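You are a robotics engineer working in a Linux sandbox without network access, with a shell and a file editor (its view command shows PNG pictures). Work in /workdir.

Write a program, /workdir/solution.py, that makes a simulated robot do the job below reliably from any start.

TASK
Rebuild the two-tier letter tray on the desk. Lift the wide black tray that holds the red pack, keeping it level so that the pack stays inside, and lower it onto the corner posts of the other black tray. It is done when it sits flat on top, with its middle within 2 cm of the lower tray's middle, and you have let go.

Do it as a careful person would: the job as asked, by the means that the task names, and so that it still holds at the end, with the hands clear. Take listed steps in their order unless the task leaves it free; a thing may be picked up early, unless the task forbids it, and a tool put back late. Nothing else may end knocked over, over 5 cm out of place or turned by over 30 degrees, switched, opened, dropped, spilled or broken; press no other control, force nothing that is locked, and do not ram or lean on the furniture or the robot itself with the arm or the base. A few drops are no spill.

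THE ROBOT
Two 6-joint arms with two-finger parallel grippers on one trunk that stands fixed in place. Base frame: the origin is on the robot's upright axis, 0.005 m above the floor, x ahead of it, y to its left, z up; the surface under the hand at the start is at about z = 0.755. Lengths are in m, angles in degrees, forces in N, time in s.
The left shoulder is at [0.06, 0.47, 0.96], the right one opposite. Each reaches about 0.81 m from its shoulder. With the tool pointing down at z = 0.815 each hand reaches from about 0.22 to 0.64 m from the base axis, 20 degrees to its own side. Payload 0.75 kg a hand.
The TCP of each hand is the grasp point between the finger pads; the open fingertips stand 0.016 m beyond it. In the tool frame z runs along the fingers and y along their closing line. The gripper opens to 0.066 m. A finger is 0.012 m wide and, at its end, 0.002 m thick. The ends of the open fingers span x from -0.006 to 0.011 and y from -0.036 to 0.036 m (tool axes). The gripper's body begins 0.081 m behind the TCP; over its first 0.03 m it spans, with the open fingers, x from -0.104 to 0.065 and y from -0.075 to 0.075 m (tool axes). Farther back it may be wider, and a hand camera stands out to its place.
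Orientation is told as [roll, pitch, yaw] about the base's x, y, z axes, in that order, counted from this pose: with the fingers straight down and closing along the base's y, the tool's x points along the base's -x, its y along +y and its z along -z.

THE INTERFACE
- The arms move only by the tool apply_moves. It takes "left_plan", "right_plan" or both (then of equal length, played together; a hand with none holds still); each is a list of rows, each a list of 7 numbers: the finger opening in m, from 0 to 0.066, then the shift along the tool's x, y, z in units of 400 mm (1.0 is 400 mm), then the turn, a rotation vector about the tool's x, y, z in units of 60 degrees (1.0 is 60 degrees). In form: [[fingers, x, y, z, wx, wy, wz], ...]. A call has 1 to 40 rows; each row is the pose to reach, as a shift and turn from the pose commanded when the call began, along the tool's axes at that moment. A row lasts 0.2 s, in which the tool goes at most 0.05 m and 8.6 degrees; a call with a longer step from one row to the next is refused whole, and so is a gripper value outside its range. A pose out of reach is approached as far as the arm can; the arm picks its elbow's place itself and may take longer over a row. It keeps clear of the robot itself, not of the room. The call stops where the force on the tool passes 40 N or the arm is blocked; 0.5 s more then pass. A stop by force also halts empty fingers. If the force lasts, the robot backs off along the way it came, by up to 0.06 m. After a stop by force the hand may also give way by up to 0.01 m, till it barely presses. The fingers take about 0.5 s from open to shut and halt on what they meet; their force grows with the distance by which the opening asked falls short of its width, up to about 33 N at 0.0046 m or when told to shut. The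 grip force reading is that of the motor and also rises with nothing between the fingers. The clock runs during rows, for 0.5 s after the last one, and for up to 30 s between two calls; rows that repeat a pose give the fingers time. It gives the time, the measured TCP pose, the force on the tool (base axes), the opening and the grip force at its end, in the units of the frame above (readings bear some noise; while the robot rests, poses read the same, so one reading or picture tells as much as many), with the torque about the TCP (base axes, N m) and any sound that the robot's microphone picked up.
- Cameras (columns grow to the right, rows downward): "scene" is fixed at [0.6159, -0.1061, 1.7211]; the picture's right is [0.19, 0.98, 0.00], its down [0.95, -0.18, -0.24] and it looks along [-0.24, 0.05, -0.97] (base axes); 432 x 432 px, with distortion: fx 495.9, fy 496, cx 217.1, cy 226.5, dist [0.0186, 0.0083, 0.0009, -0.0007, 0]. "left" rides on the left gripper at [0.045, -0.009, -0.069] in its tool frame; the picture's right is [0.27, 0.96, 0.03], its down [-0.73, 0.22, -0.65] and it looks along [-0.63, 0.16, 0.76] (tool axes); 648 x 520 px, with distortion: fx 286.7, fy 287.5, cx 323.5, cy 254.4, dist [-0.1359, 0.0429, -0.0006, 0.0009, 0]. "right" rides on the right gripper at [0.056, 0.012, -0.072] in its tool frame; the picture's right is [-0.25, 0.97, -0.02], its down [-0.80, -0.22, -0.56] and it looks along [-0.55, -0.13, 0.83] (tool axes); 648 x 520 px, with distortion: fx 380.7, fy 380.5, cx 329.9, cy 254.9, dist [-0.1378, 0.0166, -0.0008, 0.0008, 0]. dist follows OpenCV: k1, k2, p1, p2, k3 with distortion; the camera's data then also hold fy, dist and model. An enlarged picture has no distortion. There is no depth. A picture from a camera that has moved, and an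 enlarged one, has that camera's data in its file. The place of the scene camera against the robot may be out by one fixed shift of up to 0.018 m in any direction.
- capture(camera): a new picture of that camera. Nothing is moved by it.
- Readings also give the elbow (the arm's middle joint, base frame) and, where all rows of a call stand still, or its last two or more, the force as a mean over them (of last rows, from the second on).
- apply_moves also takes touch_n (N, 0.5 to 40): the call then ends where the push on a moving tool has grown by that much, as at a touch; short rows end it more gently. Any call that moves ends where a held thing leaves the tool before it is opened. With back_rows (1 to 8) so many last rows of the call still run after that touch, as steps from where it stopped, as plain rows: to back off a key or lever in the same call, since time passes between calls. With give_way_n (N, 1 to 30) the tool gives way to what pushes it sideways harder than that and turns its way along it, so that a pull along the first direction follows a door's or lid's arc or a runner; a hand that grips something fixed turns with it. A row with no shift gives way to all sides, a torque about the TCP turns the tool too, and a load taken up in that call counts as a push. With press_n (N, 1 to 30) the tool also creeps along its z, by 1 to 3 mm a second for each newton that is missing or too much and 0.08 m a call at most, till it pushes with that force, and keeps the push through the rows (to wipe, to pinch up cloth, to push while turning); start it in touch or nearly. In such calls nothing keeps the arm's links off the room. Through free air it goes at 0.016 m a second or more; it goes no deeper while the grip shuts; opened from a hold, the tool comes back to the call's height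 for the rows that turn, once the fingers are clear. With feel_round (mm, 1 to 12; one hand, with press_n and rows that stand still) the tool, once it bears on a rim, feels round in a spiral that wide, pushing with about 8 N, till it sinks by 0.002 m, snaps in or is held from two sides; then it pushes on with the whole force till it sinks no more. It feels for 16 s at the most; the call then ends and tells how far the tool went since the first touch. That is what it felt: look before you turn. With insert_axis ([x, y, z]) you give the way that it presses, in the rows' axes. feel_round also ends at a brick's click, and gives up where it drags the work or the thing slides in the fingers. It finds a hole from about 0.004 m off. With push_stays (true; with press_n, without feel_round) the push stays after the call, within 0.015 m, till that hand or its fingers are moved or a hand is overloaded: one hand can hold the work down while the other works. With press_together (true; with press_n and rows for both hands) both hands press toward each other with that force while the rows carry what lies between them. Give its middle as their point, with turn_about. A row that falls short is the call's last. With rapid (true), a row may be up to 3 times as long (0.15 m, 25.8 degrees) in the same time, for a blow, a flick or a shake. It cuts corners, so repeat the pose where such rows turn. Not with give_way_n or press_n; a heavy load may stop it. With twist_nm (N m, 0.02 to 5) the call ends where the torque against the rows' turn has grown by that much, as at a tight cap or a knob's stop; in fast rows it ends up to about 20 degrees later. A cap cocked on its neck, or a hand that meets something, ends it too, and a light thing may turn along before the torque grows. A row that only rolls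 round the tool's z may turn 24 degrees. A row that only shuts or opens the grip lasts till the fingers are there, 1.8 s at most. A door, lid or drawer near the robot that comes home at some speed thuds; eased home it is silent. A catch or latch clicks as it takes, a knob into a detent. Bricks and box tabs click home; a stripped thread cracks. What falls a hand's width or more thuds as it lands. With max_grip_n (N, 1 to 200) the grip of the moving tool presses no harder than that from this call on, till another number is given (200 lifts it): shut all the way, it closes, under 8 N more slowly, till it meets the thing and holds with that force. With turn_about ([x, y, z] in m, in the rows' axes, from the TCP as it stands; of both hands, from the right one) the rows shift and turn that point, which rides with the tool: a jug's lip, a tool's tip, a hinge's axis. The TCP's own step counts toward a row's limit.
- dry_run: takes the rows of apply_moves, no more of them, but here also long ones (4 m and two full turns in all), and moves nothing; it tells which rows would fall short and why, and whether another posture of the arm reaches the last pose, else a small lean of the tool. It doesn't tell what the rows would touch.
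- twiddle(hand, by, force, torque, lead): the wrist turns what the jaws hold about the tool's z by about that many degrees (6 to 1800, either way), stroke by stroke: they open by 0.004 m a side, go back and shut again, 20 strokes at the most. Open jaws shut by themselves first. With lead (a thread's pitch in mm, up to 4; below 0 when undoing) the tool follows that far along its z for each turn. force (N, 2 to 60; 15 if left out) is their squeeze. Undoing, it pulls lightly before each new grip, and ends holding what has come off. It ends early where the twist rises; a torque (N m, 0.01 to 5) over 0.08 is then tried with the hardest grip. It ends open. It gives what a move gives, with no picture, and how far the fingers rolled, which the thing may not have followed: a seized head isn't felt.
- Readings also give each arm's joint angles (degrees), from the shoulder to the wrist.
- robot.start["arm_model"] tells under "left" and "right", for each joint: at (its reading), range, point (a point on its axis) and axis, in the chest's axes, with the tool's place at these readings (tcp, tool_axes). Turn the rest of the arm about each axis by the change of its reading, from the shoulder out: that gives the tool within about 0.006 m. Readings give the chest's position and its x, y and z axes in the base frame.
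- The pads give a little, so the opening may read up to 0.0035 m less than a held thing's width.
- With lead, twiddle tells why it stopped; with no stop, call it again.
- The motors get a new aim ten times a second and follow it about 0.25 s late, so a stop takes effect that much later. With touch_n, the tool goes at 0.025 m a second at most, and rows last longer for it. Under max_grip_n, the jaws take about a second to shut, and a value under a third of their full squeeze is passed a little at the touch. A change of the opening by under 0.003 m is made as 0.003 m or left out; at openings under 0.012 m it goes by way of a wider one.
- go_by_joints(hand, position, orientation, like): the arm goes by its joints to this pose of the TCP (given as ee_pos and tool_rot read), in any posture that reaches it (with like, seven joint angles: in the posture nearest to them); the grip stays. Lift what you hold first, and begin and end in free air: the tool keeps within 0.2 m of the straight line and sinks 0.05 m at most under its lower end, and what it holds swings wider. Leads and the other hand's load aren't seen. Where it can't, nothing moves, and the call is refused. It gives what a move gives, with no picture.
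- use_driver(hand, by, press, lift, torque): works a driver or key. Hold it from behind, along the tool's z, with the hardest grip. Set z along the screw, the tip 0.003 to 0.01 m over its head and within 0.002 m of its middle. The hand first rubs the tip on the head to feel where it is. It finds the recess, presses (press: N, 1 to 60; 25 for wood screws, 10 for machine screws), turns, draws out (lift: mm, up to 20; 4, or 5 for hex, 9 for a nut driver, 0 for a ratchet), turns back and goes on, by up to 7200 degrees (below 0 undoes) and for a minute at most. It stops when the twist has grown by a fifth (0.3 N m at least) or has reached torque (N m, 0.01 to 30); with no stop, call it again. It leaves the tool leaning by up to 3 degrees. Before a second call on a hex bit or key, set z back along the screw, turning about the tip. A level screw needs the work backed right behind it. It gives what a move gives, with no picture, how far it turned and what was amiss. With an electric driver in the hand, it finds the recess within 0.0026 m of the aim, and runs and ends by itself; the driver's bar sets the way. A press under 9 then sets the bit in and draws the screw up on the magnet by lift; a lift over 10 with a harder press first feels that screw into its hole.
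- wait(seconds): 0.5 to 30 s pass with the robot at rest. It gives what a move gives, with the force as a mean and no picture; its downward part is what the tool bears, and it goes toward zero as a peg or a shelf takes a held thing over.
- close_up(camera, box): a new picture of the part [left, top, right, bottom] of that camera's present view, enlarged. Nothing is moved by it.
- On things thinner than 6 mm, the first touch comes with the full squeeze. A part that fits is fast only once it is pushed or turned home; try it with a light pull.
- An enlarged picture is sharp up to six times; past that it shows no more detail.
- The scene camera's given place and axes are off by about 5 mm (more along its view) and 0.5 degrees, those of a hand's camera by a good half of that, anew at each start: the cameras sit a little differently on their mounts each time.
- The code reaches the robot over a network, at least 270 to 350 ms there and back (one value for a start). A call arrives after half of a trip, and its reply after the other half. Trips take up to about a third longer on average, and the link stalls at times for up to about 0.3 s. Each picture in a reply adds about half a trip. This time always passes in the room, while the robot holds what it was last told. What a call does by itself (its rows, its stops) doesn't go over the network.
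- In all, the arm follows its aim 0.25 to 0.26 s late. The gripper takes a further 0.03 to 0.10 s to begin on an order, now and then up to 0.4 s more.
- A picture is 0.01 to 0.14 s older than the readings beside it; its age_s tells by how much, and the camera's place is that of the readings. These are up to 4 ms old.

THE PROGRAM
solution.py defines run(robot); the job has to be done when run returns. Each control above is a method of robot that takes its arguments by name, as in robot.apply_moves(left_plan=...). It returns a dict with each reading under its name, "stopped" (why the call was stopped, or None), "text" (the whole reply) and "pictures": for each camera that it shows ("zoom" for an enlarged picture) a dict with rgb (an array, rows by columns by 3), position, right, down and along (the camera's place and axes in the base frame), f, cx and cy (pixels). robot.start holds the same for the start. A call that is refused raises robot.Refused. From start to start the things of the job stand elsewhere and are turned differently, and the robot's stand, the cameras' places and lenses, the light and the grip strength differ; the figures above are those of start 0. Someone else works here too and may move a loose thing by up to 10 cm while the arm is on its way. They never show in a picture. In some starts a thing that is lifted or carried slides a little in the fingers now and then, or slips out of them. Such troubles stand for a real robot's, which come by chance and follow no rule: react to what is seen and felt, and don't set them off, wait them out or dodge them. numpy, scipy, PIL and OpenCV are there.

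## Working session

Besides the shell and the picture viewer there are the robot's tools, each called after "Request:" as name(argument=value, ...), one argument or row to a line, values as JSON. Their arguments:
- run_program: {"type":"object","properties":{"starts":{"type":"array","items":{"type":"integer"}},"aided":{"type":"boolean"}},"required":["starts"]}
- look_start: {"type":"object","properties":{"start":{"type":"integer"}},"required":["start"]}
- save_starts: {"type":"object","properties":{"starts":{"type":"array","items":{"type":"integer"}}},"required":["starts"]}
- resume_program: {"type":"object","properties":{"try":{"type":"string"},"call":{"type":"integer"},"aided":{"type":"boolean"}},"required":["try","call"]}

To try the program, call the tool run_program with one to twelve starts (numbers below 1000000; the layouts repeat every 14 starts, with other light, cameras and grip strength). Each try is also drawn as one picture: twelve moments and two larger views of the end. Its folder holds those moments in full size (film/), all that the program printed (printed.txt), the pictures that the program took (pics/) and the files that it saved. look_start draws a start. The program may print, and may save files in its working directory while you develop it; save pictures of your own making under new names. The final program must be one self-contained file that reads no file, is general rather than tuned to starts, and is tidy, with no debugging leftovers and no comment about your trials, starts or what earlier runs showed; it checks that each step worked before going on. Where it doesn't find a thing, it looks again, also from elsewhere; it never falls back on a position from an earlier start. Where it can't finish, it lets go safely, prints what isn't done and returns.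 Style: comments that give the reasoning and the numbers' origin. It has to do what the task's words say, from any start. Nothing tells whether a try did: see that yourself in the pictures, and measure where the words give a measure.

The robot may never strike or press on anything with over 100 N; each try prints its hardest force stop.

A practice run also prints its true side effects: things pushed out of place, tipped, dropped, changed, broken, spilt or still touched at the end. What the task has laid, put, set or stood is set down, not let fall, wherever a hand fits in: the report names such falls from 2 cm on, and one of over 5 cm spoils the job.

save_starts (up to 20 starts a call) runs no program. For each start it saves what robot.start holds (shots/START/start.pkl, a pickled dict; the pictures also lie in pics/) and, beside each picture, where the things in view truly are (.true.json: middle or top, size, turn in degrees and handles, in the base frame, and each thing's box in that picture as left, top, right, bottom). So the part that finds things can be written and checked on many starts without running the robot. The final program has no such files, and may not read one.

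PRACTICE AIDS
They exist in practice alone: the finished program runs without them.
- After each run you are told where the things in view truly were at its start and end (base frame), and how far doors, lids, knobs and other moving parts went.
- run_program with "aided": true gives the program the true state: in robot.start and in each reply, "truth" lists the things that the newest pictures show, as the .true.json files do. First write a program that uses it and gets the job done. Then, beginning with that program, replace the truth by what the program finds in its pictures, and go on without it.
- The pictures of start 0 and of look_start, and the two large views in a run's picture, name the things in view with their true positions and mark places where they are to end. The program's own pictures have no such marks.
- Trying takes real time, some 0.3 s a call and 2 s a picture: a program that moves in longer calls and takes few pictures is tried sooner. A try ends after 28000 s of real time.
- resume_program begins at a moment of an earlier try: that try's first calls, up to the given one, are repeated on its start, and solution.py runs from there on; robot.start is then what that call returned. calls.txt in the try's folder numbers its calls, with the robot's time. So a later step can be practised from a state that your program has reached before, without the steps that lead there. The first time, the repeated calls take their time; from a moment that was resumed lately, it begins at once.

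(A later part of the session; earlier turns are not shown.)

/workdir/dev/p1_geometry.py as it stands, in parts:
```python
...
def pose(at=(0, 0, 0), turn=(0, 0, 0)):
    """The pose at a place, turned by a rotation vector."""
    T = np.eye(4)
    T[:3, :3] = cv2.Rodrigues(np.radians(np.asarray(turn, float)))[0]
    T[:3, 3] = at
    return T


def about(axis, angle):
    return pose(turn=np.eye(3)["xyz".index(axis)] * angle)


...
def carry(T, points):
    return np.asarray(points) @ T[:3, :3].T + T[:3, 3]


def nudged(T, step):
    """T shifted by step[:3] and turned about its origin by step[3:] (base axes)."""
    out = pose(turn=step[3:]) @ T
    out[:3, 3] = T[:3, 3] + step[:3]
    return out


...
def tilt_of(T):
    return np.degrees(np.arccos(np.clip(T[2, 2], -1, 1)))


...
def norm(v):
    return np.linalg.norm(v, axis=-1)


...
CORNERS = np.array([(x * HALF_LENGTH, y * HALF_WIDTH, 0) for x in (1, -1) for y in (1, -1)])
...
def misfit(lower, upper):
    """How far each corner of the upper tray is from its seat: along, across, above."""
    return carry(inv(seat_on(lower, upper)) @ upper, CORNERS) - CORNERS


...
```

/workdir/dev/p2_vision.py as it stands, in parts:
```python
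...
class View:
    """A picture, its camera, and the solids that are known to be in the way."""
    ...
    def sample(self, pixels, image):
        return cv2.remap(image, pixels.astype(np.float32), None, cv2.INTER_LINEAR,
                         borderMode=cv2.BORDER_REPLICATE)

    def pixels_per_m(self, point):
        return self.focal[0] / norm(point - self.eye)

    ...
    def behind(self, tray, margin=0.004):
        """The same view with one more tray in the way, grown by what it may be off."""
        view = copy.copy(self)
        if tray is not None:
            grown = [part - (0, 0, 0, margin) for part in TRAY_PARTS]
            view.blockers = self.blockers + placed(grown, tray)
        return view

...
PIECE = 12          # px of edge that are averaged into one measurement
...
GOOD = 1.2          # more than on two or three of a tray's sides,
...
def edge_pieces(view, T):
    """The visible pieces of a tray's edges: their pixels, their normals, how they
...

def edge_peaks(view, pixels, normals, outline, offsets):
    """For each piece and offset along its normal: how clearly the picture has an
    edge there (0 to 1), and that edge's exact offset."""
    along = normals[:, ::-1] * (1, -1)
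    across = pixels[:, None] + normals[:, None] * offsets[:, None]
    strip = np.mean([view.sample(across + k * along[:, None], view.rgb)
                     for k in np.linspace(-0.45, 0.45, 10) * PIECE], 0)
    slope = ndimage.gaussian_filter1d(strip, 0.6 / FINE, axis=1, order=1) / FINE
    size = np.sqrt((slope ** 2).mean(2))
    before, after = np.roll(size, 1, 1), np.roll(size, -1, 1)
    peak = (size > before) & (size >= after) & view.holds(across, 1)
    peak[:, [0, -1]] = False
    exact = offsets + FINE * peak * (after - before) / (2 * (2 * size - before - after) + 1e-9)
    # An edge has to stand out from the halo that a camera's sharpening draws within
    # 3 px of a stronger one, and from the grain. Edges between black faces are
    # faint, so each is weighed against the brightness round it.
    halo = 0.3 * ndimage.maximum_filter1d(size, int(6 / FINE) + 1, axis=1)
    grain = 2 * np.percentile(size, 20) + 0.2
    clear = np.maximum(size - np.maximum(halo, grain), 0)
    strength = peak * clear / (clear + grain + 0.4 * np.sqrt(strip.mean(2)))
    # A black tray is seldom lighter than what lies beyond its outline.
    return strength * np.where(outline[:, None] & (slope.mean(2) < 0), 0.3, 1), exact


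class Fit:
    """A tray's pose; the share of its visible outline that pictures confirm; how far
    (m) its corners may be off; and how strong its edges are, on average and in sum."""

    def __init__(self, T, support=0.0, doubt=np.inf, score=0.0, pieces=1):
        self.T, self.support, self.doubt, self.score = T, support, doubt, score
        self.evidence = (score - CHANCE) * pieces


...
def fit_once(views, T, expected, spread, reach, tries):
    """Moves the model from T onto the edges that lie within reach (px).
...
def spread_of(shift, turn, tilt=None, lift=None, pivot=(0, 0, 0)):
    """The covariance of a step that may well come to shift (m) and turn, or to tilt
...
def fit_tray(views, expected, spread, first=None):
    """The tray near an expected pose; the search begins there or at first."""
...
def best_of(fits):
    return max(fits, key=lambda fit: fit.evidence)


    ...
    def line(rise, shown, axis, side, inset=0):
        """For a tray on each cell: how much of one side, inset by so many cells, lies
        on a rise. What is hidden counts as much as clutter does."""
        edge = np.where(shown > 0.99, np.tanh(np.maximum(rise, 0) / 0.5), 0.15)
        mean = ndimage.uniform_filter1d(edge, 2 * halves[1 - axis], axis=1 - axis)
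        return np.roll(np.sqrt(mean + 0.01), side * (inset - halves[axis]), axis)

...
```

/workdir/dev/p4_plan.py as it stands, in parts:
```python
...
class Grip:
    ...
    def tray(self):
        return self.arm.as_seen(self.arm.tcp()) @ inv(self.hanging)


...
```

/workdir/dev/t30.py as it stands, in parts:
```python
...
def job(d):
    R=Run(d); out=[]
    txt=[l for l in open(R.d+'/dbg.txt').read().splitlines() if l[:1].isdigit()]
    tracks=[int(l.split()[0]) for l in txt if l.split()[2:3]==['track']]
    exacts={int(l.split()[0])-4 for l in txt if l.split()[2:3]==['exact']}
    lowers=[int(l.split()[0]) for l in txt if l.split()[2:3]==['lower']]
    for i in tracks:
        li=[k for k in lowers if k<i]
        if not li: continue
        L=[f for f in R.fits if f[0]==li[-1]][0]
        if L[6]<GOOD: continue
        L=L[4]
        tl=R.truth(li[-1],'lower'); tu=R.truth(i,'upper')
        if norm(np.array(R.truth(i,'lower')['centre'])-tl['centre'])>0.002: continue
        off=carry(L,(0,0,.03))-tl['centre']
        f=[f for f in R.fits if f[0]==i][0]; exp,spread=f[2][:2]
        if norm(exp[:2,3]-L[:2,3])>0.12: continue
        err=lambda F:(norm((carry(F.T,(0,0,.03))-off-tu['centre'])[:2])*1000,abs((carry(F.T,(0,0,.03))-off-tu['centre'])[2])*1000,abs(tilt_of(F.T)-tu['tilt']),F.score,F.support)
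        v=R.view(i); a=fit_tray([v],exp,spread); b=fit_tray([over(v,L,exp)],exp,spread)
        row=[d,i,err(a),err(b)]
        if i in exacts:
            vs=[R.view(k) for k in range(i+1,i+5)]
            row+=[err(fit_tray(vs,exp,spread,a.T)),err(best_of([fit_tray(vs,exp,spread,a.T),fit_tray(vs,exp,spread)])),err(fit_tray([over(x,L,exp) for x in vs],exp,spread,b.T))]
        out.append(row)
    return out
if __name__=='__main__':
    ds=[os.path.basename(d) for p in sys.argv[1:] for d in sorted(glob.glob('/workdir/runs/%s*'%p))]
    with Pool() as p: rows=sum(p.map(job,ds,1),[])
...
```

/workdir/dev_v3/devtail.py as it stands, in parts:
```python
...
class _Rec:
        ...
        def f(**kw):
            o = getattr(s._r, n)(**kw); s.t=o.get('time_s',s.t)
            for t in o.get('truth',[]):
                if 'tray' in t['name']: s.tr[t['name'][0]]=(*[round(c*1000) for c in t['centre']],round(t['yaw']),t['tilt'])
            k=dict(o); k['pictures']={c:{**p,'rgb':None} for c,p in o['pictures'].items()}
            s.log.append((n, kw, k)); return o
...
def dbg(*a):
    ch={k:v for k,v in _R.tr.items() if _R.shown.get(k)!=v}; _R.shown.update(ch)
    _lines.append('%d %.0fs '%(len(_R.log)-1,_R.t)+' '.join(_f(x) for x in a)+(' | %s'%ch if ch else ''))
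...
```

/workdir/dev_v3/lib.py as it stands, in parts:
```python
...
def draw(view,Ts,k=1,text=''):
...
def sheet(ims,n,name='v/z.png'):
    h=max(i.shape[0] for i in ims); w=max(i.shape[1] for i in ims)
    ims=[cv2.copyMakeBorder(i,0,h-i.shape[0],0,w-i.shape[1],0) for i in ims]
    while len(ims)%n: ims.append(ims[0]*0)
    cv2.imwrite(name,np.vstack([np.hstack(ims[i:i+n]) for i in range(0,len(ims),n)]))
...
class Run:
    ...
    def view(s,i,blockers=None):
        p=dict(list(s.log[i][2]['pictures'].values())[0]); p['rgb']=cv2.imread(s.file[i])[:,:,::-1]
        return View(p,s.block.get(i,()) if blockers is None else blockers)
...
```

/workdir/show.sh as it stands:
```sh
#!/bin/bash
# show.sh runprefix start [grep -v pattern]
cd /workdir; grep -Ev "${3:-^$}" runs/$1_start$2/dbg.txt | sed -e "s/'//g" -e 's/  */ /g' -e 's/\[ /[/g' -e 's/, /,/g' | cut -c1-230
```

```bash
cd /workdir && ./show.sh 022 731113 ' stayed ' | awk '$1>=225' | cut -c1-170; grep -v close_up runs/021_start731113/calls.txt | tail -28 | tr '\n' ';'
```

```text
227 313s exact [-0.2 -0.1 -0.4 -0.2 0.0 0.1] <s0.97 d0.3 q1.68 e204> @(441 29 883 162.9 0.9) | {u: (436,22,883,163,1)}
229 321s at wall [-0.8 -1.5 -0.7 -0.2 -0.2 -0.4]
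236 336s track [5.9 2.8 0.7 -0.4 -0.7 2.0] <s0.89 d1.7 q1.37 e64> @(444 33 880 164.5 0.8) | {u: (439,26,880,164,1)}
236 336s slip? [6.0 1.6 -1.8 -1.8 -2.9 2.3] <s0.84 d1.7 q1.38 e74> @(442 33 877 164.7 2.7)
240 336s exact [6.2 2.5 1.4 -0.6 -0.3 2.2] <s0.78 d0.3 q1.44 e186> @(444 33 881 164.7 1.2)
242 344s track [-0.7 0.2 -1.6 0.4 -0.4 -0.2] <s0.88 d1.9 q1.38 e64> @(444 36 878 164.9 0.9) | {u: (440,28,879,165,1)}
242 344s slip? [1.8 -0.5 7.0 -0.6 -4.3 -0.2] <s0.87 d1.9 q1.40 e76> @(445 36 887 164.8 3.7)
246 344s exact [-0.5 -0.0 -0.9 0.3 -0.0 -0.1] <s0.90 d0.4 q1.59 e220> @(445 36 879 165.0 1.0) | {u: (440,28,878,165,1)}
248 351s track [0.3 -0.1 -1.1 0.2 -0.4 0.0] <s0.91 d1.7 q1.41 e69> @(446 53 880 169.0 0.6) | {u: (442,46,880,169,1)}
250 354s track [0.3 -0.1 -1.1 0.1 0.3 0.1] <s0.94 d1.5 q1.36 e65> @(455 75 885 175.9 0.4) | {u: (450,67,885,176,1)}
252 356s track [4.1 -0.6 0.6 -0.1 0.4 0.2] <s0.88 d1.4 q1.25 e63> @(463 97 887 -178.8 0.3) | {u: (455,89,886,-179,1)}
252 356s slip? [4.3 -6.1 3.4 -3.5 0.5 0.3] <s0.84 d1.4 q1.26 e67> @(463 93 890 -178.6 3.5)
256 356s exact [0.9 -0.4 0.4 0.4 0.5 0.3] <s0.85 d0.3 q1.24 e152> @(460 97 887 -178.6 0.5)
258 356s rough [<s0.00 dinf q0.00 e-1>,<s0.12 d2.2 q0.17 e-13>] @(459 98 798 -179.2 0.5)
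259 356s rough [<s0.40 d1.9 q0.44 e-7>,<s0.32 d1.8 q0.36 e-14>] @(504 97 798 -178.9 0.5)
259 356s sticks out? None
260 356s track [3.1 -0.2 -0.3 -0.3 -0.1 -0.1] <s0.90 d1.4 q1.25 e63> @(463 97 887 -178.7 0.2)
260 356s slip? [4.3 -5.6 6.7 -3.1 -2.6 -0.3] <s0.80 d1.4 q1.29 e68> @(463 93 893 -178.9 3.5)
264 356s exact [-0.0 0.1 -0.5 0.2 0.1 0.0] <s0.83 d0.3 q1.20 e143> @(460 97 886 -178.6 0.6)
266 374s track [3.9 -3.3 5.0 -1.5 -1.0 -0.1] <s0.84 d1.3 q1.25 e64> @(463 95 882 -179.0 2.6) | {u: (455,90,876,-179,1)}
266 374s slip? [3.9 -3.2 4.9 -1.4 -1.0 -0.1] <s0.86 d1.3 q1.27 e66> @(463 95 882 -178.9 2.5)
270 374s exact [0.7 0.3 -0.6 0.4 -0.3 0.2] <s0.82 d0.3 q1.28 e171> @(460 97 877 -178.7 0.9)
270 374s height 14.0 along [-1.6 -1.0] across [1.0 0.1] above [17.6 18.1 19.8 20.4]
272 381s track [4.0 -2.4 4.6 -1.3 -0.5 -0.1] <s0.87 d1.3 q1.33 e73> @(462 95 871 -179.0 2.2) | {u: (454,90,866,-179,1)}
272 381s slip? [4.0 -2.4 5.0 -1.3 -0.5 -0.1] <s0.84 d1.3 q1.36 e76> @(462 95 871 -179.1 2.2)
276 381s exact [3.8 -0.7 0.5 -0.3 0.6 0.2] <s0.85 d0.3 q1.29 e175> @(462 96 867 -178.8 0.8) | {u: (454,90,865,-179,1)}
276 381s height 6.0 along [-3.5 -3.3] across [1.8 1.5] above [11.3 9.0 9.1 6.8]
278 389s track [1.3 -1.0 2.7 -0.6 1.4 -0.1] <s0.85 d1.4 q1.34 e73> @(462 96 862 -178.8 1.3) | {u: (452,90,857,-179,0)}
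278 389s slip? [1.3 -1.0 2.9 -0.6 1.4 -0.1] <s0.85 d1.4 q1.34 e73> @(462 96 862 -178.8 1.3)
282 389s exact [-3.6 0.7 -0.8 0.5 0.5 -0.2] <s0.82 d0.3 q1.30 e172> @(457 98 858 -178.8 0.3)
282 389s height -2.0 along [2.3 2.3] across [-0.0 -0.0] above [0.6 1.8 -0.6 0.5]
288 403s rough [<s0.86 d1.2 q1.36 e90>,<s0.63 d1.6 q1.05 e47>] @(462 96 862 -178.8 1.1)
292 403s fine [<s0.66 d0.3 q1.22 e167>,<s0.60 d0.4 q0.87 e53>] @(463 95 871 -178.9 0.1)
293 403s rough [<s0.70 d1.9 q0.94 e29>,<s0.80 d2.6 q1.01 e36>] @(465 104 842 0.5 4.1)
297 403s fine [<s0.49 d0.5 q0.75 e13>,<s0.65 d0.7 q0.88 e52>] @(464 103 835 1.0 2.4)
298 403s rough [<s0.60 d2.0 q0.93 e28>,<s0.69 d2.6 q0.96 e31>] @(463 114 819 0.3 15.9)
300 403s rough [<s0.92 d1.1 q1.06 e52>,<s0.72 d1.2 q0.90 e28>] @(456 98 857 -178.9 0.7)
304 403s fine [<s0.71 d0.3 q1.24 e175>,<s0.68 d0.3 q0.97 e86>] @(456 98 857 -178.9 0.4)
305 403s rough [<s0.54 d1.8 q0.69 e-1>,<s0.59 d1.5 q0.71 e1>] @(561 101 846 -179.0 0.7)
306 403s rough [<s0.61 d1.5 q0.65 e-7>,<s0.64 d1.2 q0.79 e14>] @(330 97 843 1.1 1.3)
308 403s rough [<s0.90 d1.1 q1.09 e57>,<s0.69 d1.1 q0.91 e29>] @(456 98 857 -178.9 0.6)
312 403s fine [<s0.77 d0.3 q1.25 e177>,<s0.67 d0.3 q0.96 e82>] @(456 98 857 -178.9 0.5)
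313 403s rough [<s0.80 d1.1 q1.10 e58>,<s0.68 d1.1 q0.92 e32>] @(462 96 861 -178.8 1.0)
317 403s fine [<s0.64 d0.3 q1.21 e163>,<s0.57 d0.3 q0.93 e73>] @(463 95 871 -178.9 0.2)
319 403s rough [<s0.47 d2.1 q0.71 e2>,<s0.46 d1.9 q0.73 e4>] @(563 99 805 -178.9 1.0)
320 403s SEATED? along [2.8 2.5] across [-0.3 0.0] above [-1.1 0.1 -0.6 0.5]
320 403s END
123 149.8 s apply_moves;124 150.2 s capture;130 156.8 s apply_moves;136 162.6 s apply_moves;137 164.4 s apply_moves;139 167.0 s apply_moves;140 168.9 s apply_moves;141 172.0 s apply_moves;142 179.0 s apply_moves;148 183.9 s apply_moves;150 186.8 s apply_moves;153 190.8 s apply_moves;155 193.4 s apply_moves;169 210.6 s apply_moves;175 218.0 s apply_moves;181 223.7 s apply_moves;187 229.5 s apply_moves;193 235.4 s apply_moves;199 243.3 s apply_moves;205 251.3 s apply_moves;211 259.4 s apply_moves;217 265.4 s apply_moves;218 267.4 s apply_moves;219 270.7 s apply_moves;220 277.6 s apply_moves;221 279.1 s apply_moves;222 279.5 s capture;235 298.3 s capture;
```

```bash
cd /workdir && python3 - <<'E'
exec(open('/workdir/dev/lib.py').read())
R=Run('022_start731113')
good=[f for f in R.fits if f[0]==304][0][4]; bad=[f for f in R.fits if f[0]==292][0][4]
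vs=[R.view(i) for i in range(301,305)]
sheet([draw(v,[]) for v in vs]+[draw(v,[good],1,'good') for v in vs]+[draw(v,[bad],1,'bad') for v in vs],4)
E
```

```text
(no output)
```

View /workdir/v/z.png

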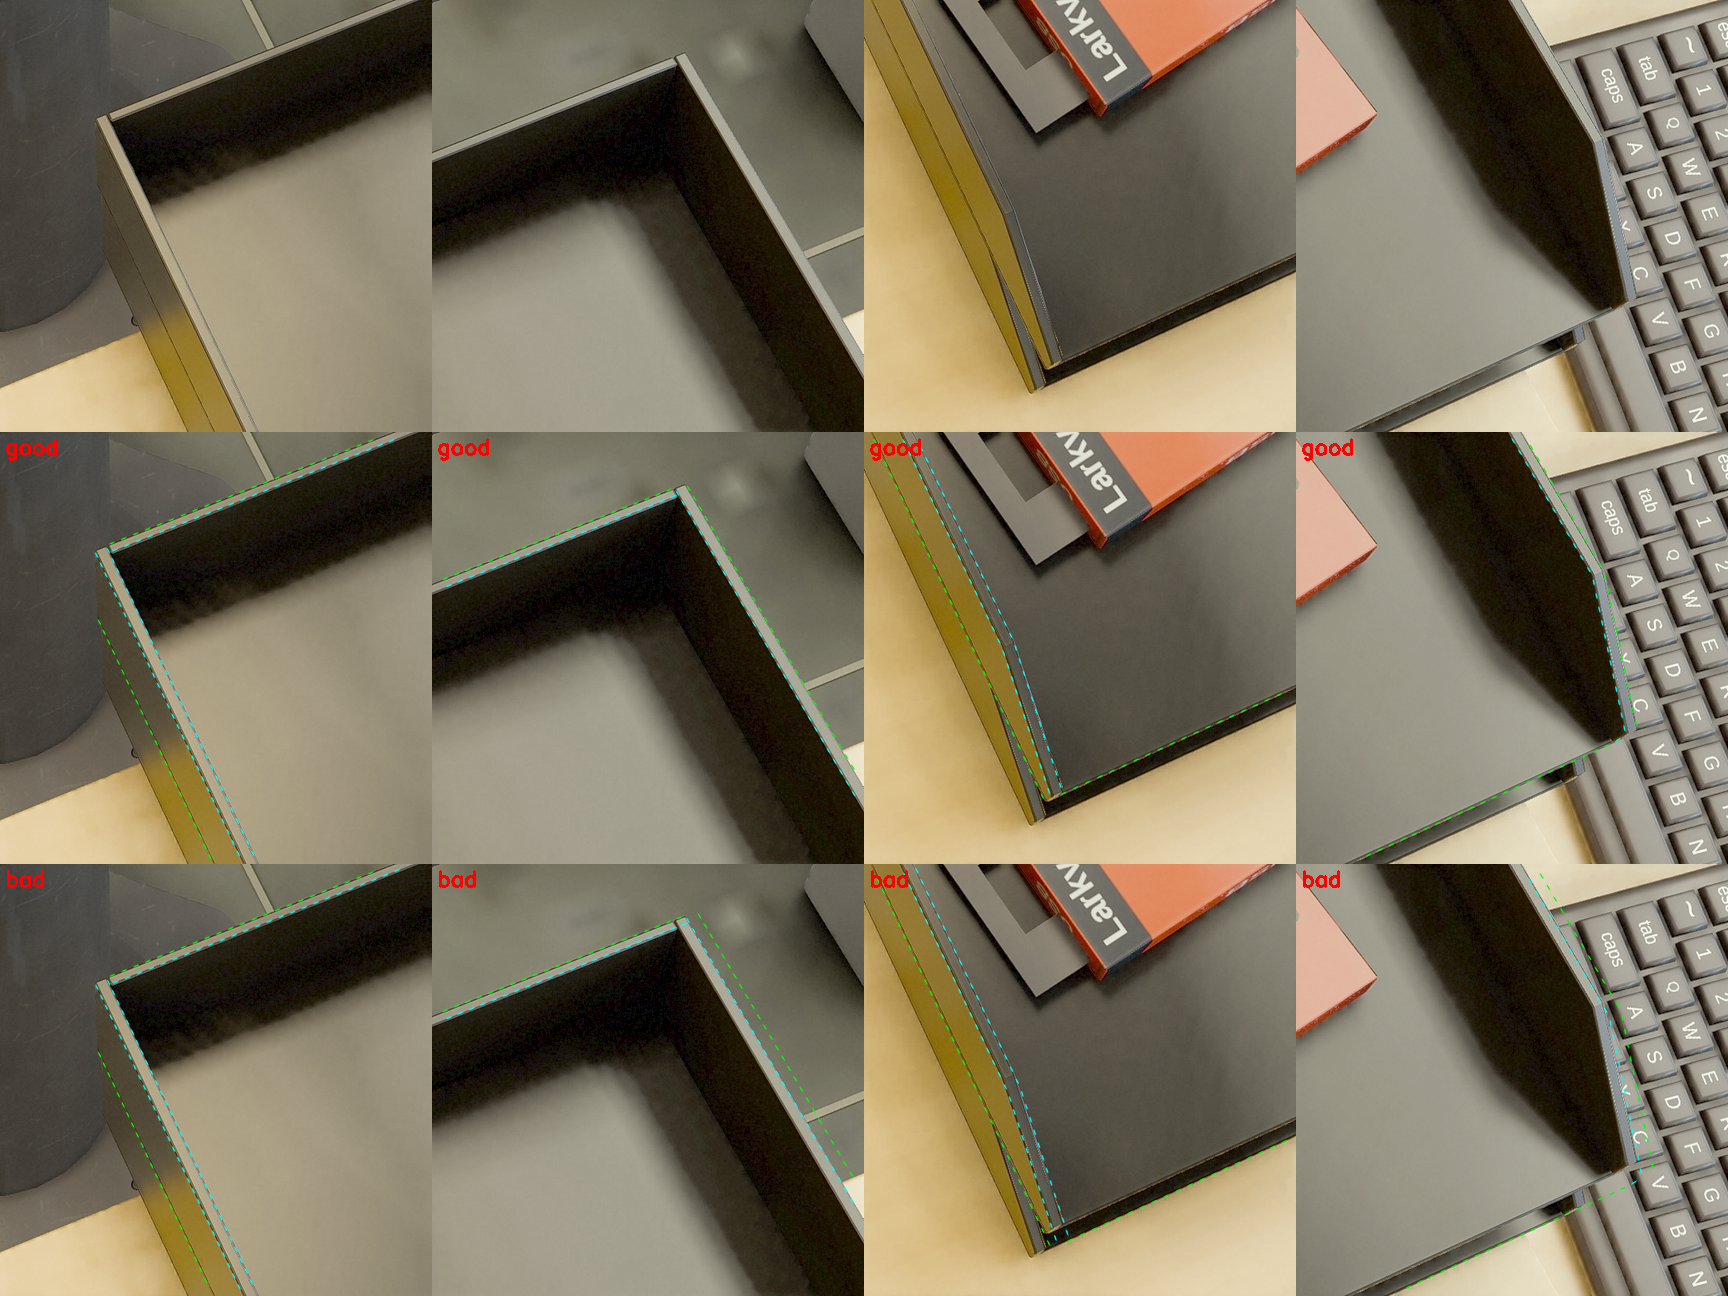

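```bash
cd /workdir && cat > dev/t31.py <<'E'
exec(open('/workdir/dev/lib.py').read())
from multiprocessing import Pool
src=open('/workdir/dev/p2_vision.py').read()
src=src[src.index('def edge_peaks'):src.index('class Fit')]
src=src.replace("return strength * np.where(outline[:, None] & (slope.mean(2) < 0), 0.3, 1), exact",
"""if getattr(view,'heeded',None) is not None: strength=strength*view.sample(across,view.heeded)
    return strength * np.where(outline[:, None] & (slope.mean(2) < 0), POL[0], 1), exact""")
POL=[0.3]; exec(src)
def over(view,tray,held,mm=0.0015):
    v=copy.copy(view)
    px,n,_,o=edge_pieces(view.behind(held),tray)
    m=np.ones(view.rgb.shape[:2],np.float32)
    w=max(int(round(2*mm*view.pixels_per_m(tray[:3,3]))),3)
    for p,nn in zip(px[o],n[o]):
        t=nn[::-1]*(1,-1)*PIECE/2
        cv2.line(m,tuple(np.rint(p-t).astype(int).tolist()),tuple(np.rint(p+t).astype(int).tolist()),0.0,w)
    v.heeded=m; return v
def d3(A,B): return norm(carry(A,CORNERS)-carry(B,CORNERS)).max()
VAR=[(0.3,0),(0.6,0),(1.0,0),(0.6,1),(1.0,1)]
def job(d):
    R=Run(d); out=[]
    txt=[l.split() for l in open(R.d+'/dbg.txt').read().splitlines() if l[:1].isdigit()]
    hs=[int(l[0]) for l in txt if l[2:3]==['height']]
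    lowers=[int(l[0]) for l in txt if l[2:3]==['lower']]
    if not hs: return []
    for i in (hs[0],hs[-1]):
        L=[f for f in R.fits if f[0]==[k for k in lowers if k<i][-1]][0]
        if L[6]<GOOD: continue
        L=L[4]
        T0=max([f for f in R.fits if f[0]==i],key=lambda f:f[6])[4]
        for kind,vs in (('corner',[R.view(k) for k in range(i-3,i+1)]),('whole',[R.view(i-4)])):
            row=[]
            for pol,mask in VAR:
                POL[0]=pol; V=[over(v,L,T0) for v in vs] if mask else vs
                sp=spread_of(0.005,2.5,3,0.012)
                right=fit_once(V,T0,T0,sp,12,0)
                rng=np.random.default_rng(1); wrong=[]
                for k in range(6):
                    S=nudged(T0,rng.normal(size=6)*(.005,.005,.004,2,2,.3)+(0,0,.012*(-1)**k,0,0,0))
                    for tries in (0,1):
                        f=fit_once(V,S,S,sp,12 if kind=='corner' else 6,20*tries); f=fit_once(V,f.T,f.T,sp,12,0)
                        if d3(f.T,right.T)>0.008: wrong.append(f)
                w=best_of(wrong) if wrong else Fit(T0)
                row.append((right.score,right.evidence,w.score,w.evidence,right.support))
            out.append((d,i,kind,row))
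    return out
if __name__=='__main__':
    ds=[os.path.basename(d) for p in sys.argv[1:] for d in sorted(glob.glob('/workdir/runs/%s*'%p))]
    with Pool() as p: rows=sum(p.map(job,ds,1),[])
    pickle.dump(rows,open('/tmp/t31.pkl','wb'))
    for kind in ('corner','whole'):
        A=np.array([r[3] for r in rows if r[2]==kind])
        for k,v in enumerate(VAR):
            a=A[:,k]; ratio=a[:,3]/a[:,1]
            print(kind,v,len(a),'right q',np.percentile(a[:,0],[0,10,50]),'wrong q',np.percentile(a[:,2],[50,90,100]),'ratio',np.percentile(ratio,[50,90,100]),'sup',np.percentile(a[:,4],[0,10]))
E
export OMP_NUM_THREADS=1 OPENBLAS_NUM_THREADS=1; time python3 dev/t31.py 022 019 018 017
```

```text
corner (0.3, 0) 42 right q [ 1.18  1.31  1.51] wrong q [ 1.24  1.39  1.50] ratio [ 0.64  0.84  0.92] sup [ 0.66  0.83]
corner (0.6, 0) 42 right q [ 1.28  1.40  1.55] wrong q [ 1.26  1.47  1.54] ratio [ 0.71  0.81  0.93] sup [ 0.78  0.88]
corner (1.0, 0) 42 right q [ 1.39  1.48  1.61] wrong q [ 1.33  1.53  1.57] ratio [ 0.71  0.86  0.96] sup [ 0.82  0.88]
corner (0.6, 1) 42 right q [ 1.28  1.40  1.55] wrong q [ 1.26  1.47  1.54] ratio [ 0.71  0.81  0.93] sup [ 0.78  0.88]
corner (1.0, 1) 42 right q [ 1.39  1.48  1.61] wrong q [ 1.33  1.53  1.57] ratio [ 0.71  0.86  0.96] sup [ 0.82  0.88]
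whole (0.3, 0) 42 right q [ 1.08  1.28  1.43] wrong q [ 1.42  1.62  1.73] ratio [ 0.92  1.19  1.66] sup [ 0.69  0.86]
whole (0.6, 0) 42 right q [ 1.25  1.41  1.57] wrong q [ 1.45  1.67  1.73] ratio [ 0.88  1.08  1.41] sup [ 0.69  0.91]
whole (1.0, 0) 42 right q [ 1.33  1.54  1.62] wrong q [ 1.49  1.63  1.76] ratio [ 0.83  1.02  1.26] sup [ 0.69  0.93]
whole (0.6, 1) 42 right q [ 1.25  1.41  1.57] wrong q [ 1.44  1.67  1.73] ratio [ 0.88  1.08  1.20] sup [ 0.69  0.91]
whole (1.0, 1) 42 right q [ 1.33  1.54  1.62] wrong q [ 1.48  1.63  1.76] ratio [ 0.83  1.02  1.25] sup [ 0.69  0.93]
real	2m3.158s
user	3m56.134s
sys	0m0.372s
```

```bash
cd /workdir && cat > dev/t32.py <<'E'
__name__='x'; exec(open('/workdir/dev/t31.py').read()); __name__='__main__'
POLS=(0.3,0.6,0.8)
def job2(d):
    R=Run(d); out=[]
    txt=[l.split() for l in open(R.d+'/dbg.txt').read().splitlines() if l[:1].isdigit()]
    fines=[int(l[0]) for l in txt if l[2:3]==['fine']]
    for name,i in zip(('upper','lower'),fines[:2]):
        F=max([f for f in R.fits if f[0]==i][:2],key=lambda f:f[6])
        if F[6]<GOOD: continue
        T0=F[4]
        for kind,vs in (('corner',[R.view(k) for k in range(i-3,i+1)]),('whole',[R.view(i-4)])):
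            row=[]
            for pol in POLS:
                POL[0]=pol
                sp=spread_of(0.005,1,0.2,0.0015) if name=='lower' else spread_of(0.005,1,0.8,0.013)
                right=fit_once(vs,T0,T0,sp,12,0)
                rng=np.random.default_rng(1); wrong=[]; clutter=[]
                flip=fit_tray(vs,T0@about('z',180),sp)
                for k in range(12):
                    S=nudged(T0,rng.normal(size=6)*(.012,.012,.008*(name=='upper'),0,0,.5))
                    f=fit_once(vs,S,S,sp,12 if kind=='corner' else 6,20); f=fit_once(vs,f.T,f.T,sp,12,0)
                    if d3(f.T,right.T)>0.006: wrong.append(f)
                if kind=='whole':
                    for k in range(4):
                        S=nudged(T0,rng.normal(size=6)*(.05,.05,0,0,0,0)+(0,0,0,0,0,25+40*k))
                        clutter.append(fit_tray(vs,S,sp).score)
                w=best_of(wrong) if wrong else Fit(T0)
                row.append((right.score,right.evidence,w.score,w.evidence,flip.score,flip.evidence,max(clutter+[0])))
            out.append((d,name,kind,row))
    return out
ds=[os.path.basename(d) for p in sys.argv[1:] for d in sorted(glob.glob('/workdir/runs/%s*'%p))]
with Pool() as p: rows=sum(p.map(job2,ds,1),[])
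for name in ('upper','lower'):
  for kind in ('corner','whole'):
    A=np.array([r[3] for r in rows if r[2]==kind and r[1]==name])
    for k,v in enumerate(POLS):
        a=A[:,k]; P=np.percentile
        print(name,kind,v,len(a),'right',P(a[:,0],[0,50]),'wrong',P(a[:,2],[50,100]),'ratio',P(a[:,3]/a[:,1],[50,100]),'flip',P(a[:,4],[50,100]),'ratio',P(a[:,5]/a[:,1],[50,100]),'clutter',P(a[:,6],[50,100]))
E
export OMP_NUM_THREADS=1 OPENBLAS_NUM_THREADS=1; time python3 dev/t32.py 022 019 018 016 | sed -e 's/  */ /g' -e 's/\[ /[/g'
```

```text
upper corner 0.3 27 right [1.53 1.70] wrong [1.16 1.45] ratio [0.49 0.75] flip [0.99 1.37] ratio [0.30 0.64] clutter [0.00 0.00]
upper corner 0.6 27 right [1.58 1.70] wrong [1.22 1.46] ratio [0.52 0.79] flip [1.02 1.38] ratio [0.33 0.64] clutter [0.00 0.00]
upper corner 0.8 27 right [1.58 1.70] wrong [1.29 1.50] ratio [0.54 0.82] flip [1.03 1.38] ratio [0.35 0.64] clutter [0.00 0.00]
upper whole 0.3 27 right [1.39 1.68] wrong [1.18 1.59] ratio [0.49 0.87] flip [1.24 1.47] ratio [0.54 0.72] clutter [0.30 0.39]
upper whole 0.6 27 right [1.50 1.69] wrong [1.25 1.63] ratio [0.60 0.95] flip [1.24 1.48] ratio [0.57 0.73] clutter [0.33 0.42]
upper whole 0.8 27 right [1.55 1.69] wrong [1.29 1.66] ratio [0.59 0.92] flip [1.25 1.49] ratio [0.58 0.73] clutter [0.36 0.42]
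lower corner 0.3 27 right [1.31 1.62] wrong [0.99 1.24] ratio [0.34 0.56] flip [1.05 1.27] ratio [0.38 0.69] clutter [0.00 0.00]
lower corner 0.6 27 right [1.39 1.64] wrong [1.08 1.24] ratio [0.40 0.57] flip [1.07 1.28] ratio [0.39 0.66] clutter [0.00 0.00]
lower corner 0.8 27 right [1.42 1.65] wrong [1.11 1.39] ratio [0.44 0.70] flip [1.08 1.31] ratio [0.41 0.68] clutter [0.00 0.00]
lower whole 0.3 27 right [1.33 1.50] wrong [1.03 1.28] ratio [0.46 0.73] flip [1.20 1.37] ratio [0.58 0.83] clutter [0.40 0.51]
lower whole 0.6 27 right [1.39 1.56] wrong [1.17 1.40] ratio [0.55 0.86] flip [1.21 1.38] ratio [0.58 0.82] clutter [0.43 0.54]
lower whole 0.8 27 right [1.44 1.59] wrong [1.22 1.47] ratio [0.56 0.91] flip [1.23 1.37] ratio [0.58 0.80] clutter [0.45 0.61]
real	2m13.579s
user	4m14.326s
sys	0m0.654s
```

```bash
cd /workdir && export OMP_NUM_THREADS=1 && grep -n "slope.mean(2) < 0" dev/p2_vision.py; python3 - <<'E'
exec(open('/workdir/dev/lib.py').read())
for d in sorted(glob.glob('runs/01[6-9]*')+glob.glob('runs/022*')):
    R=Run(os.path.basename(d))
    txt=[l.split() for l in open(R.d+'/dbg.txt').read().splitlines() if l[:1].isdigit()]
    out=[]
    for l in txt:
        if l[2:3]==['height']:
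            i=int(l[0])
            while R.log[i][0]!='apply_moves': i-=1
            a=list(R.log[i][1])[0].split('_')[0]; F=R.log[i][2][a+'_wrist_force']
            out.append('%s:%.0f/%.0f'%(l[3][:-2],F[2],norm(F[:2])))
    print(d[5:],' '.join(out))
# the unaided run with the stop
files={int(os.path.basename(f).split('_')[0]):f for f in glob.glob('runs/021_start731113/pics/*zoom*.png')}
print(sorted(files)[-100:][:12], os.listdir('runs/021_start731113/pics')[:4])
print(open(list(files.values())[0][:-3]+'json').read()[:500])
E
```

```text
128:    return strength * np.where(outline[:, None] & (slope.mean(2) < 0), 0.3, 1), exact
016_start103 
016_start201 
016_start203 
016_start205 
016_start208 
016_start211 
016_start234 
017_start200 14:3/4 6:3/2 -2:10/7 6:-9/1 -2:4/13 -3:5/9 -4:7/11 -5:11/15 -6:16/21 6:-2/6 6:8/20 6:7/21 6:5/20 -2:13/15 -3:16/13 -4:24/8
017_start201 14:-0/12 6:4/4 14:-3/19 6:3/2 -2:0/8
017_start203 14:1/8 6:3/4 6:-3/17 -2:4/4
017_start205 14:2/2 6:4/5 -2:4/5
017_start209 14:3/5 6:2/5 6:-3/21 -2:8/10
017_start210 14:-3/26 6:3/4 -2:0/20
018_start103 14:4/4 6:2/1 -2:5/4
018_start112 14:-2/17 6:3/4 -2:4/6
018_start113 14:3/6 6:3/5 -2:4/7
018_start117 14:4/2 6:3/4 -2:9/2
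018_start118 14:3/7 6:3/7 -2:5/1
018_start122 14:4/3 6:-6/19 6:-3/17 -2:10/12 6:-6/18 -2:10/4
018_start123 14:3/4 6:4/4 6:3/1 -2:5/3
018_start127 14:3/6 6:2/6 -2:6/7
018_start131 14:-0/17 6:4/3 -2:9/5
018_start201 14:4/2 6:1/8 -2:3/2
019_start211 14:-2/23 6:3/6 -2:5/7
019_start212 14:4/4 6:3/3 -2:6/3
019_start213 14:3/2 6:4/2 -2:5/2
019_start214 14:3/2 6:3/2 -2:5/5
019_start216 14:-4/26 6:-2/25 -2:6/4
019_start218 14:4/6 6:-5/28 6:-9/12 -2:-2/27
019_start220 14:4/3 6:3/2 -2:6/6
019_start222 14:1/5 6:2/1 -2:8/10
022_start731113 14:3/3 6:3/4 -2:10/11
022_start90417 14:4/3 6:4/3 -2:5/3
[147, 148, 149, 150, 151, 153, 154, 155, 157, 158, 161, 168] ['011_zoom.png', '272_zoom.png', '176_zoom.json', '050_zoom.json']
{"position": [0.6647, -0.1576, 1.7181], "right": [0.3827, 0.9239, 0.0], "down": [0.8633, -0.3576, -0.3561], "along": [-0.329, 0.1363, -0.9344], "f": 881.3, "cx": 357.4, "cy": 51.0, "age_s": 0.067}
```

```bash
cd /workdir && export OMP_NUM_THREADS=1 && cat > dev/t33.py <<'E'
__name__='x'; exec(open('/workdir/dev/t31.py').read())
fs=sorted(glob.glob('runs/021_start731113/pics/*.png'))
def V(f):
    p=json.load(open(f[:-3]+'json')); p['rgb']=cv2.imread(f)[:,:,::-1]; return p
k=[i for i,f in enumerate(fs) if 'scene' in f][-2]
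R=Run('022_start731113'); blk=R.block[282]; T0=max([f for f in R.fits if f[0]==282],key=lambda f:f[6])[4]
L=[f for f in R.fits if f[0]==15]; L=max(L[:2],key=lambda f:f[6])[4]
for g in range(9,0,-1):
    vs=[View(V(f),blk) for f in fs[k-5*g+1:k-5*g+5]]
    for pol in (0.3,0.6):
        POL[0]=pol; res=[]
        for dz,dx in ((0,0),(0.007,0),(0.014,0.005),(0.02,0),(0.028,0.005)):
            f=fit_tray(vs,pose((dx,0,dz))@T0,spread_of(0.004,2))
            if all(d3(f.T,o.T)>0.004 for o in res): res.append(f)
        res.sort(key=lambda f:-f.evidence)
        print(g,pol,' | '.join('q%.2f e%.0f al%.1f ac%.1f up%.1f t%.1f'%(f.score,f.evidence,*(abs(misfit(L,f.T)[:,:2]).max(0)*1000),misfit(L,f.T)[:,2].mean()*1000,tilt_of(f.T)) for f in res[:3]))
E
python3 dev/t33.py
```

```text
9 0.3 q1.13 e123 al2.3 ac2.2 up30.8 t0.2 | q1.00 e86 al1.5 ac2.4 up18.1 t0.5
9 0.6 q1.26 e161 al2.4 ac2.2 up30.4 t0.3 | q1.17 e135 al1.2 ac1.4 up28.5 t0.4
8 0.3 q1.21 e146 al2.0 ac0.6 up18.3 t1.2
8 0.6 q1.40 e200 al2.3 ac0.7 up18.2 t1.1 | q1.33 e143 al0.9 ac0.9 up15.5 t1.4
7 0.3 q1.30 e175 al3.6 ac2.1 up13.1 t1.9
7 0.6 q1.40 e201 al0.5 ac0.8 up6.2 t0.8 | q1.38 e198 al3.7 ac2.0 up12.5 t2.0
6 0.3 q1.31 e173 al2.6 ac2.7 up-0.0 t0.5 | q1.32 e143 al4.3 ac0.3 up15.1 t1.9
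6 0.6 q1.39 e200 al2.6 ac2.9 up-0.1 t0.3 | q1.27 e144 al5.0 ac1.0 up16.3 t3.0 | q1.32 e141 al4.2 ac0.3 up14.7 t1.8
5 0.3 q1.34 e149 al0.5 ac1.5 up0.2 t0.4 | q1.29 e137 al3.9 ac2.4 up8.9 t0.6
5 0.6 q1.43 e210 al0.3 ac1.3 up-0.1 t0.2 | q1.32 e158 al3.9 ac2.1 up8.3 t0.8
4 0.3 q1.36 e158 al1.4 ac3.1 up-0.3 t0.5 | q1.18 e112 al4.5 ac4.5 up6.9 t2.2 | q0.84 e35 al5.3 ac8.4 up33.1 t0.9
4 0.6 q1.40 e181 al0.6 ac2.0 up-2.6 t0.7 | q1.16 e108 al4.4 ac4.3 up6.7 t2.2
3 0.3 q1.26 e165 al1.9 ac0.9 up2.1 t0.9 | q1.23 e152 al5.0 ac1.7 up16.7 t2.5
3 0.6 q1.40 e205 al3.1 ac2.1 up-1.2 t0.5 | q1.33 e148 al4.9 ac1.5 up16.4 t2.5
2 0.3 q1.29 e172 al4.1 ac2.5 up13.0 t0.0 | q1.28 e165 al2.0 ac0.5 up0.4 t0.6 | q1.27 e145 al5.0 ac2.1 up15.3 t2.4
2 0.6 q1.38 e195 al2.0 ac0.6 up0.1 t0.3 | q1.34 e184 al4.0 ac2.2 up12.6 t0.1 | q1.28 e148 al4.9 ac1.9 up15.0 t2.5
1 0.3 q1.36 e190 al0.4 ac1.8 up-0.1 t0.5 | q1.20 e127 al4.4 ac2.6 up9.5 t0.8
1 0.6 q1.40 e164 al1.2 ac1.0 up-2.3 t0.7 | q1.30 e142 al0.5 ac2.3 up0.2 t0.3 | q1.25 e126 al4.3 ac2.7 up9.4 t0.7
```

```bash
cd /workdir && export OMP_NUM_THREADS=1 && sed -e 's/for pol in (0.3,0.6):/vs0=vs\n    for pol,mask in ((0.6,1),(1.0,0)):\n        vs=[over(v,L,raised(T0,{9:.03,8:.018,7:.006}.get(g,0))) for v in vs0] if mask else vs0/' dev/t33.py > /tmp/t33b.py && python3 /tmp/t33b.py
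```

```text
9 0.6 q1.31 e175 al2.4 ac2.2 up30.5 t0.3 | q1.19 e139 al1.2 ac1.5 up28.7 t0.4
9 1.0 q1.37 e189 al1.1 ac1.3 up27.9 t0.4
8 0.6 q1.37 e192 al2.2 ac0.7 up18.3 t1.1 | q1.33 e143 al1.0 ac0.8 up15.8 t1.4
8 1.0 q1.45 e170 al1.0 ac0.5 up15.7 t1.6
7 0.6 q1.40 e202 al0.5 ac0.8 up6.2 t0.8
7 1.0 q1.56 e245 al1.5 ac1.4 up3.8 t1.4 | q1.54 e243 al0.5 ac0.8 up6.3 t0.8 | q1.42 e209 al1.6 ac0.4 up1.9 t0.9
6 0.6 q1.39 e199 al2.6 ac2.9 up-0.1 t0.3
6 1.0 q1.53 e191 al3.6 ac3.9 up-3.0 t0.8 | q1.34 e161 al4.9 ac1.2 up15.7 t2.9
5 0.6 q1.44 e173 al0.3 ac1.4 up-0.0 t0.2
5 1.0 q1.49 e226 al0.3 ac1.2 up-0.2 t0.2 | q1.53 e211 al1.5 ac0.2 up-2.7 t0.8 | q1.30 e152 al4.0 ac2.2 up8.5 t0.8
4 0.6 q1.40 e180 al0.6 ac2.1 up-2.5 t0.7 | q0.82 e28 al1.5 ac5.6 up15.6 t0.5
4 1.0 q1.54 e222 al0.6 ac2.0 up-2.8 t0.7 | q0.89 e48 al2.9 ac7.7 up34.2 t1.8
3 0.6 q1.39 e203 al3.1 ac2.1 up-1.2 t0.6 | q1.23 e156 al2.0 ac1.0 up2.0 t0.8
3 1.0 q1.58 e259 al3.1 ac2.1 up-1.3 t0.6 | q1.36 e191 al4.0 ac1.6 up12.2 t0.5
2 0.6 q1.39 e199 al2.0 ac0.6 up0.0 t0.4
2 1.0 q1.50 e228 al2.0 ac0.8 up-0.4 t0.3 | q1.43 e166 al3.9 ac1.4 up11.2 t0.3 | q1.31 e155 al4.6 ac1.6 up14.2 t2.1
1 0.6 q1.42 e170 al0.5 ac2.1 up-0.4 t0.3
1 1.0 q1.55 e198 al1.2 ac0.8 up-2.7 t0.7 | q1.47 e181 al0.5 ac2.1 up-0.3 t0.3 | q1.32 e157 al4.3 ac2.1 up8.7 t1.1
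```

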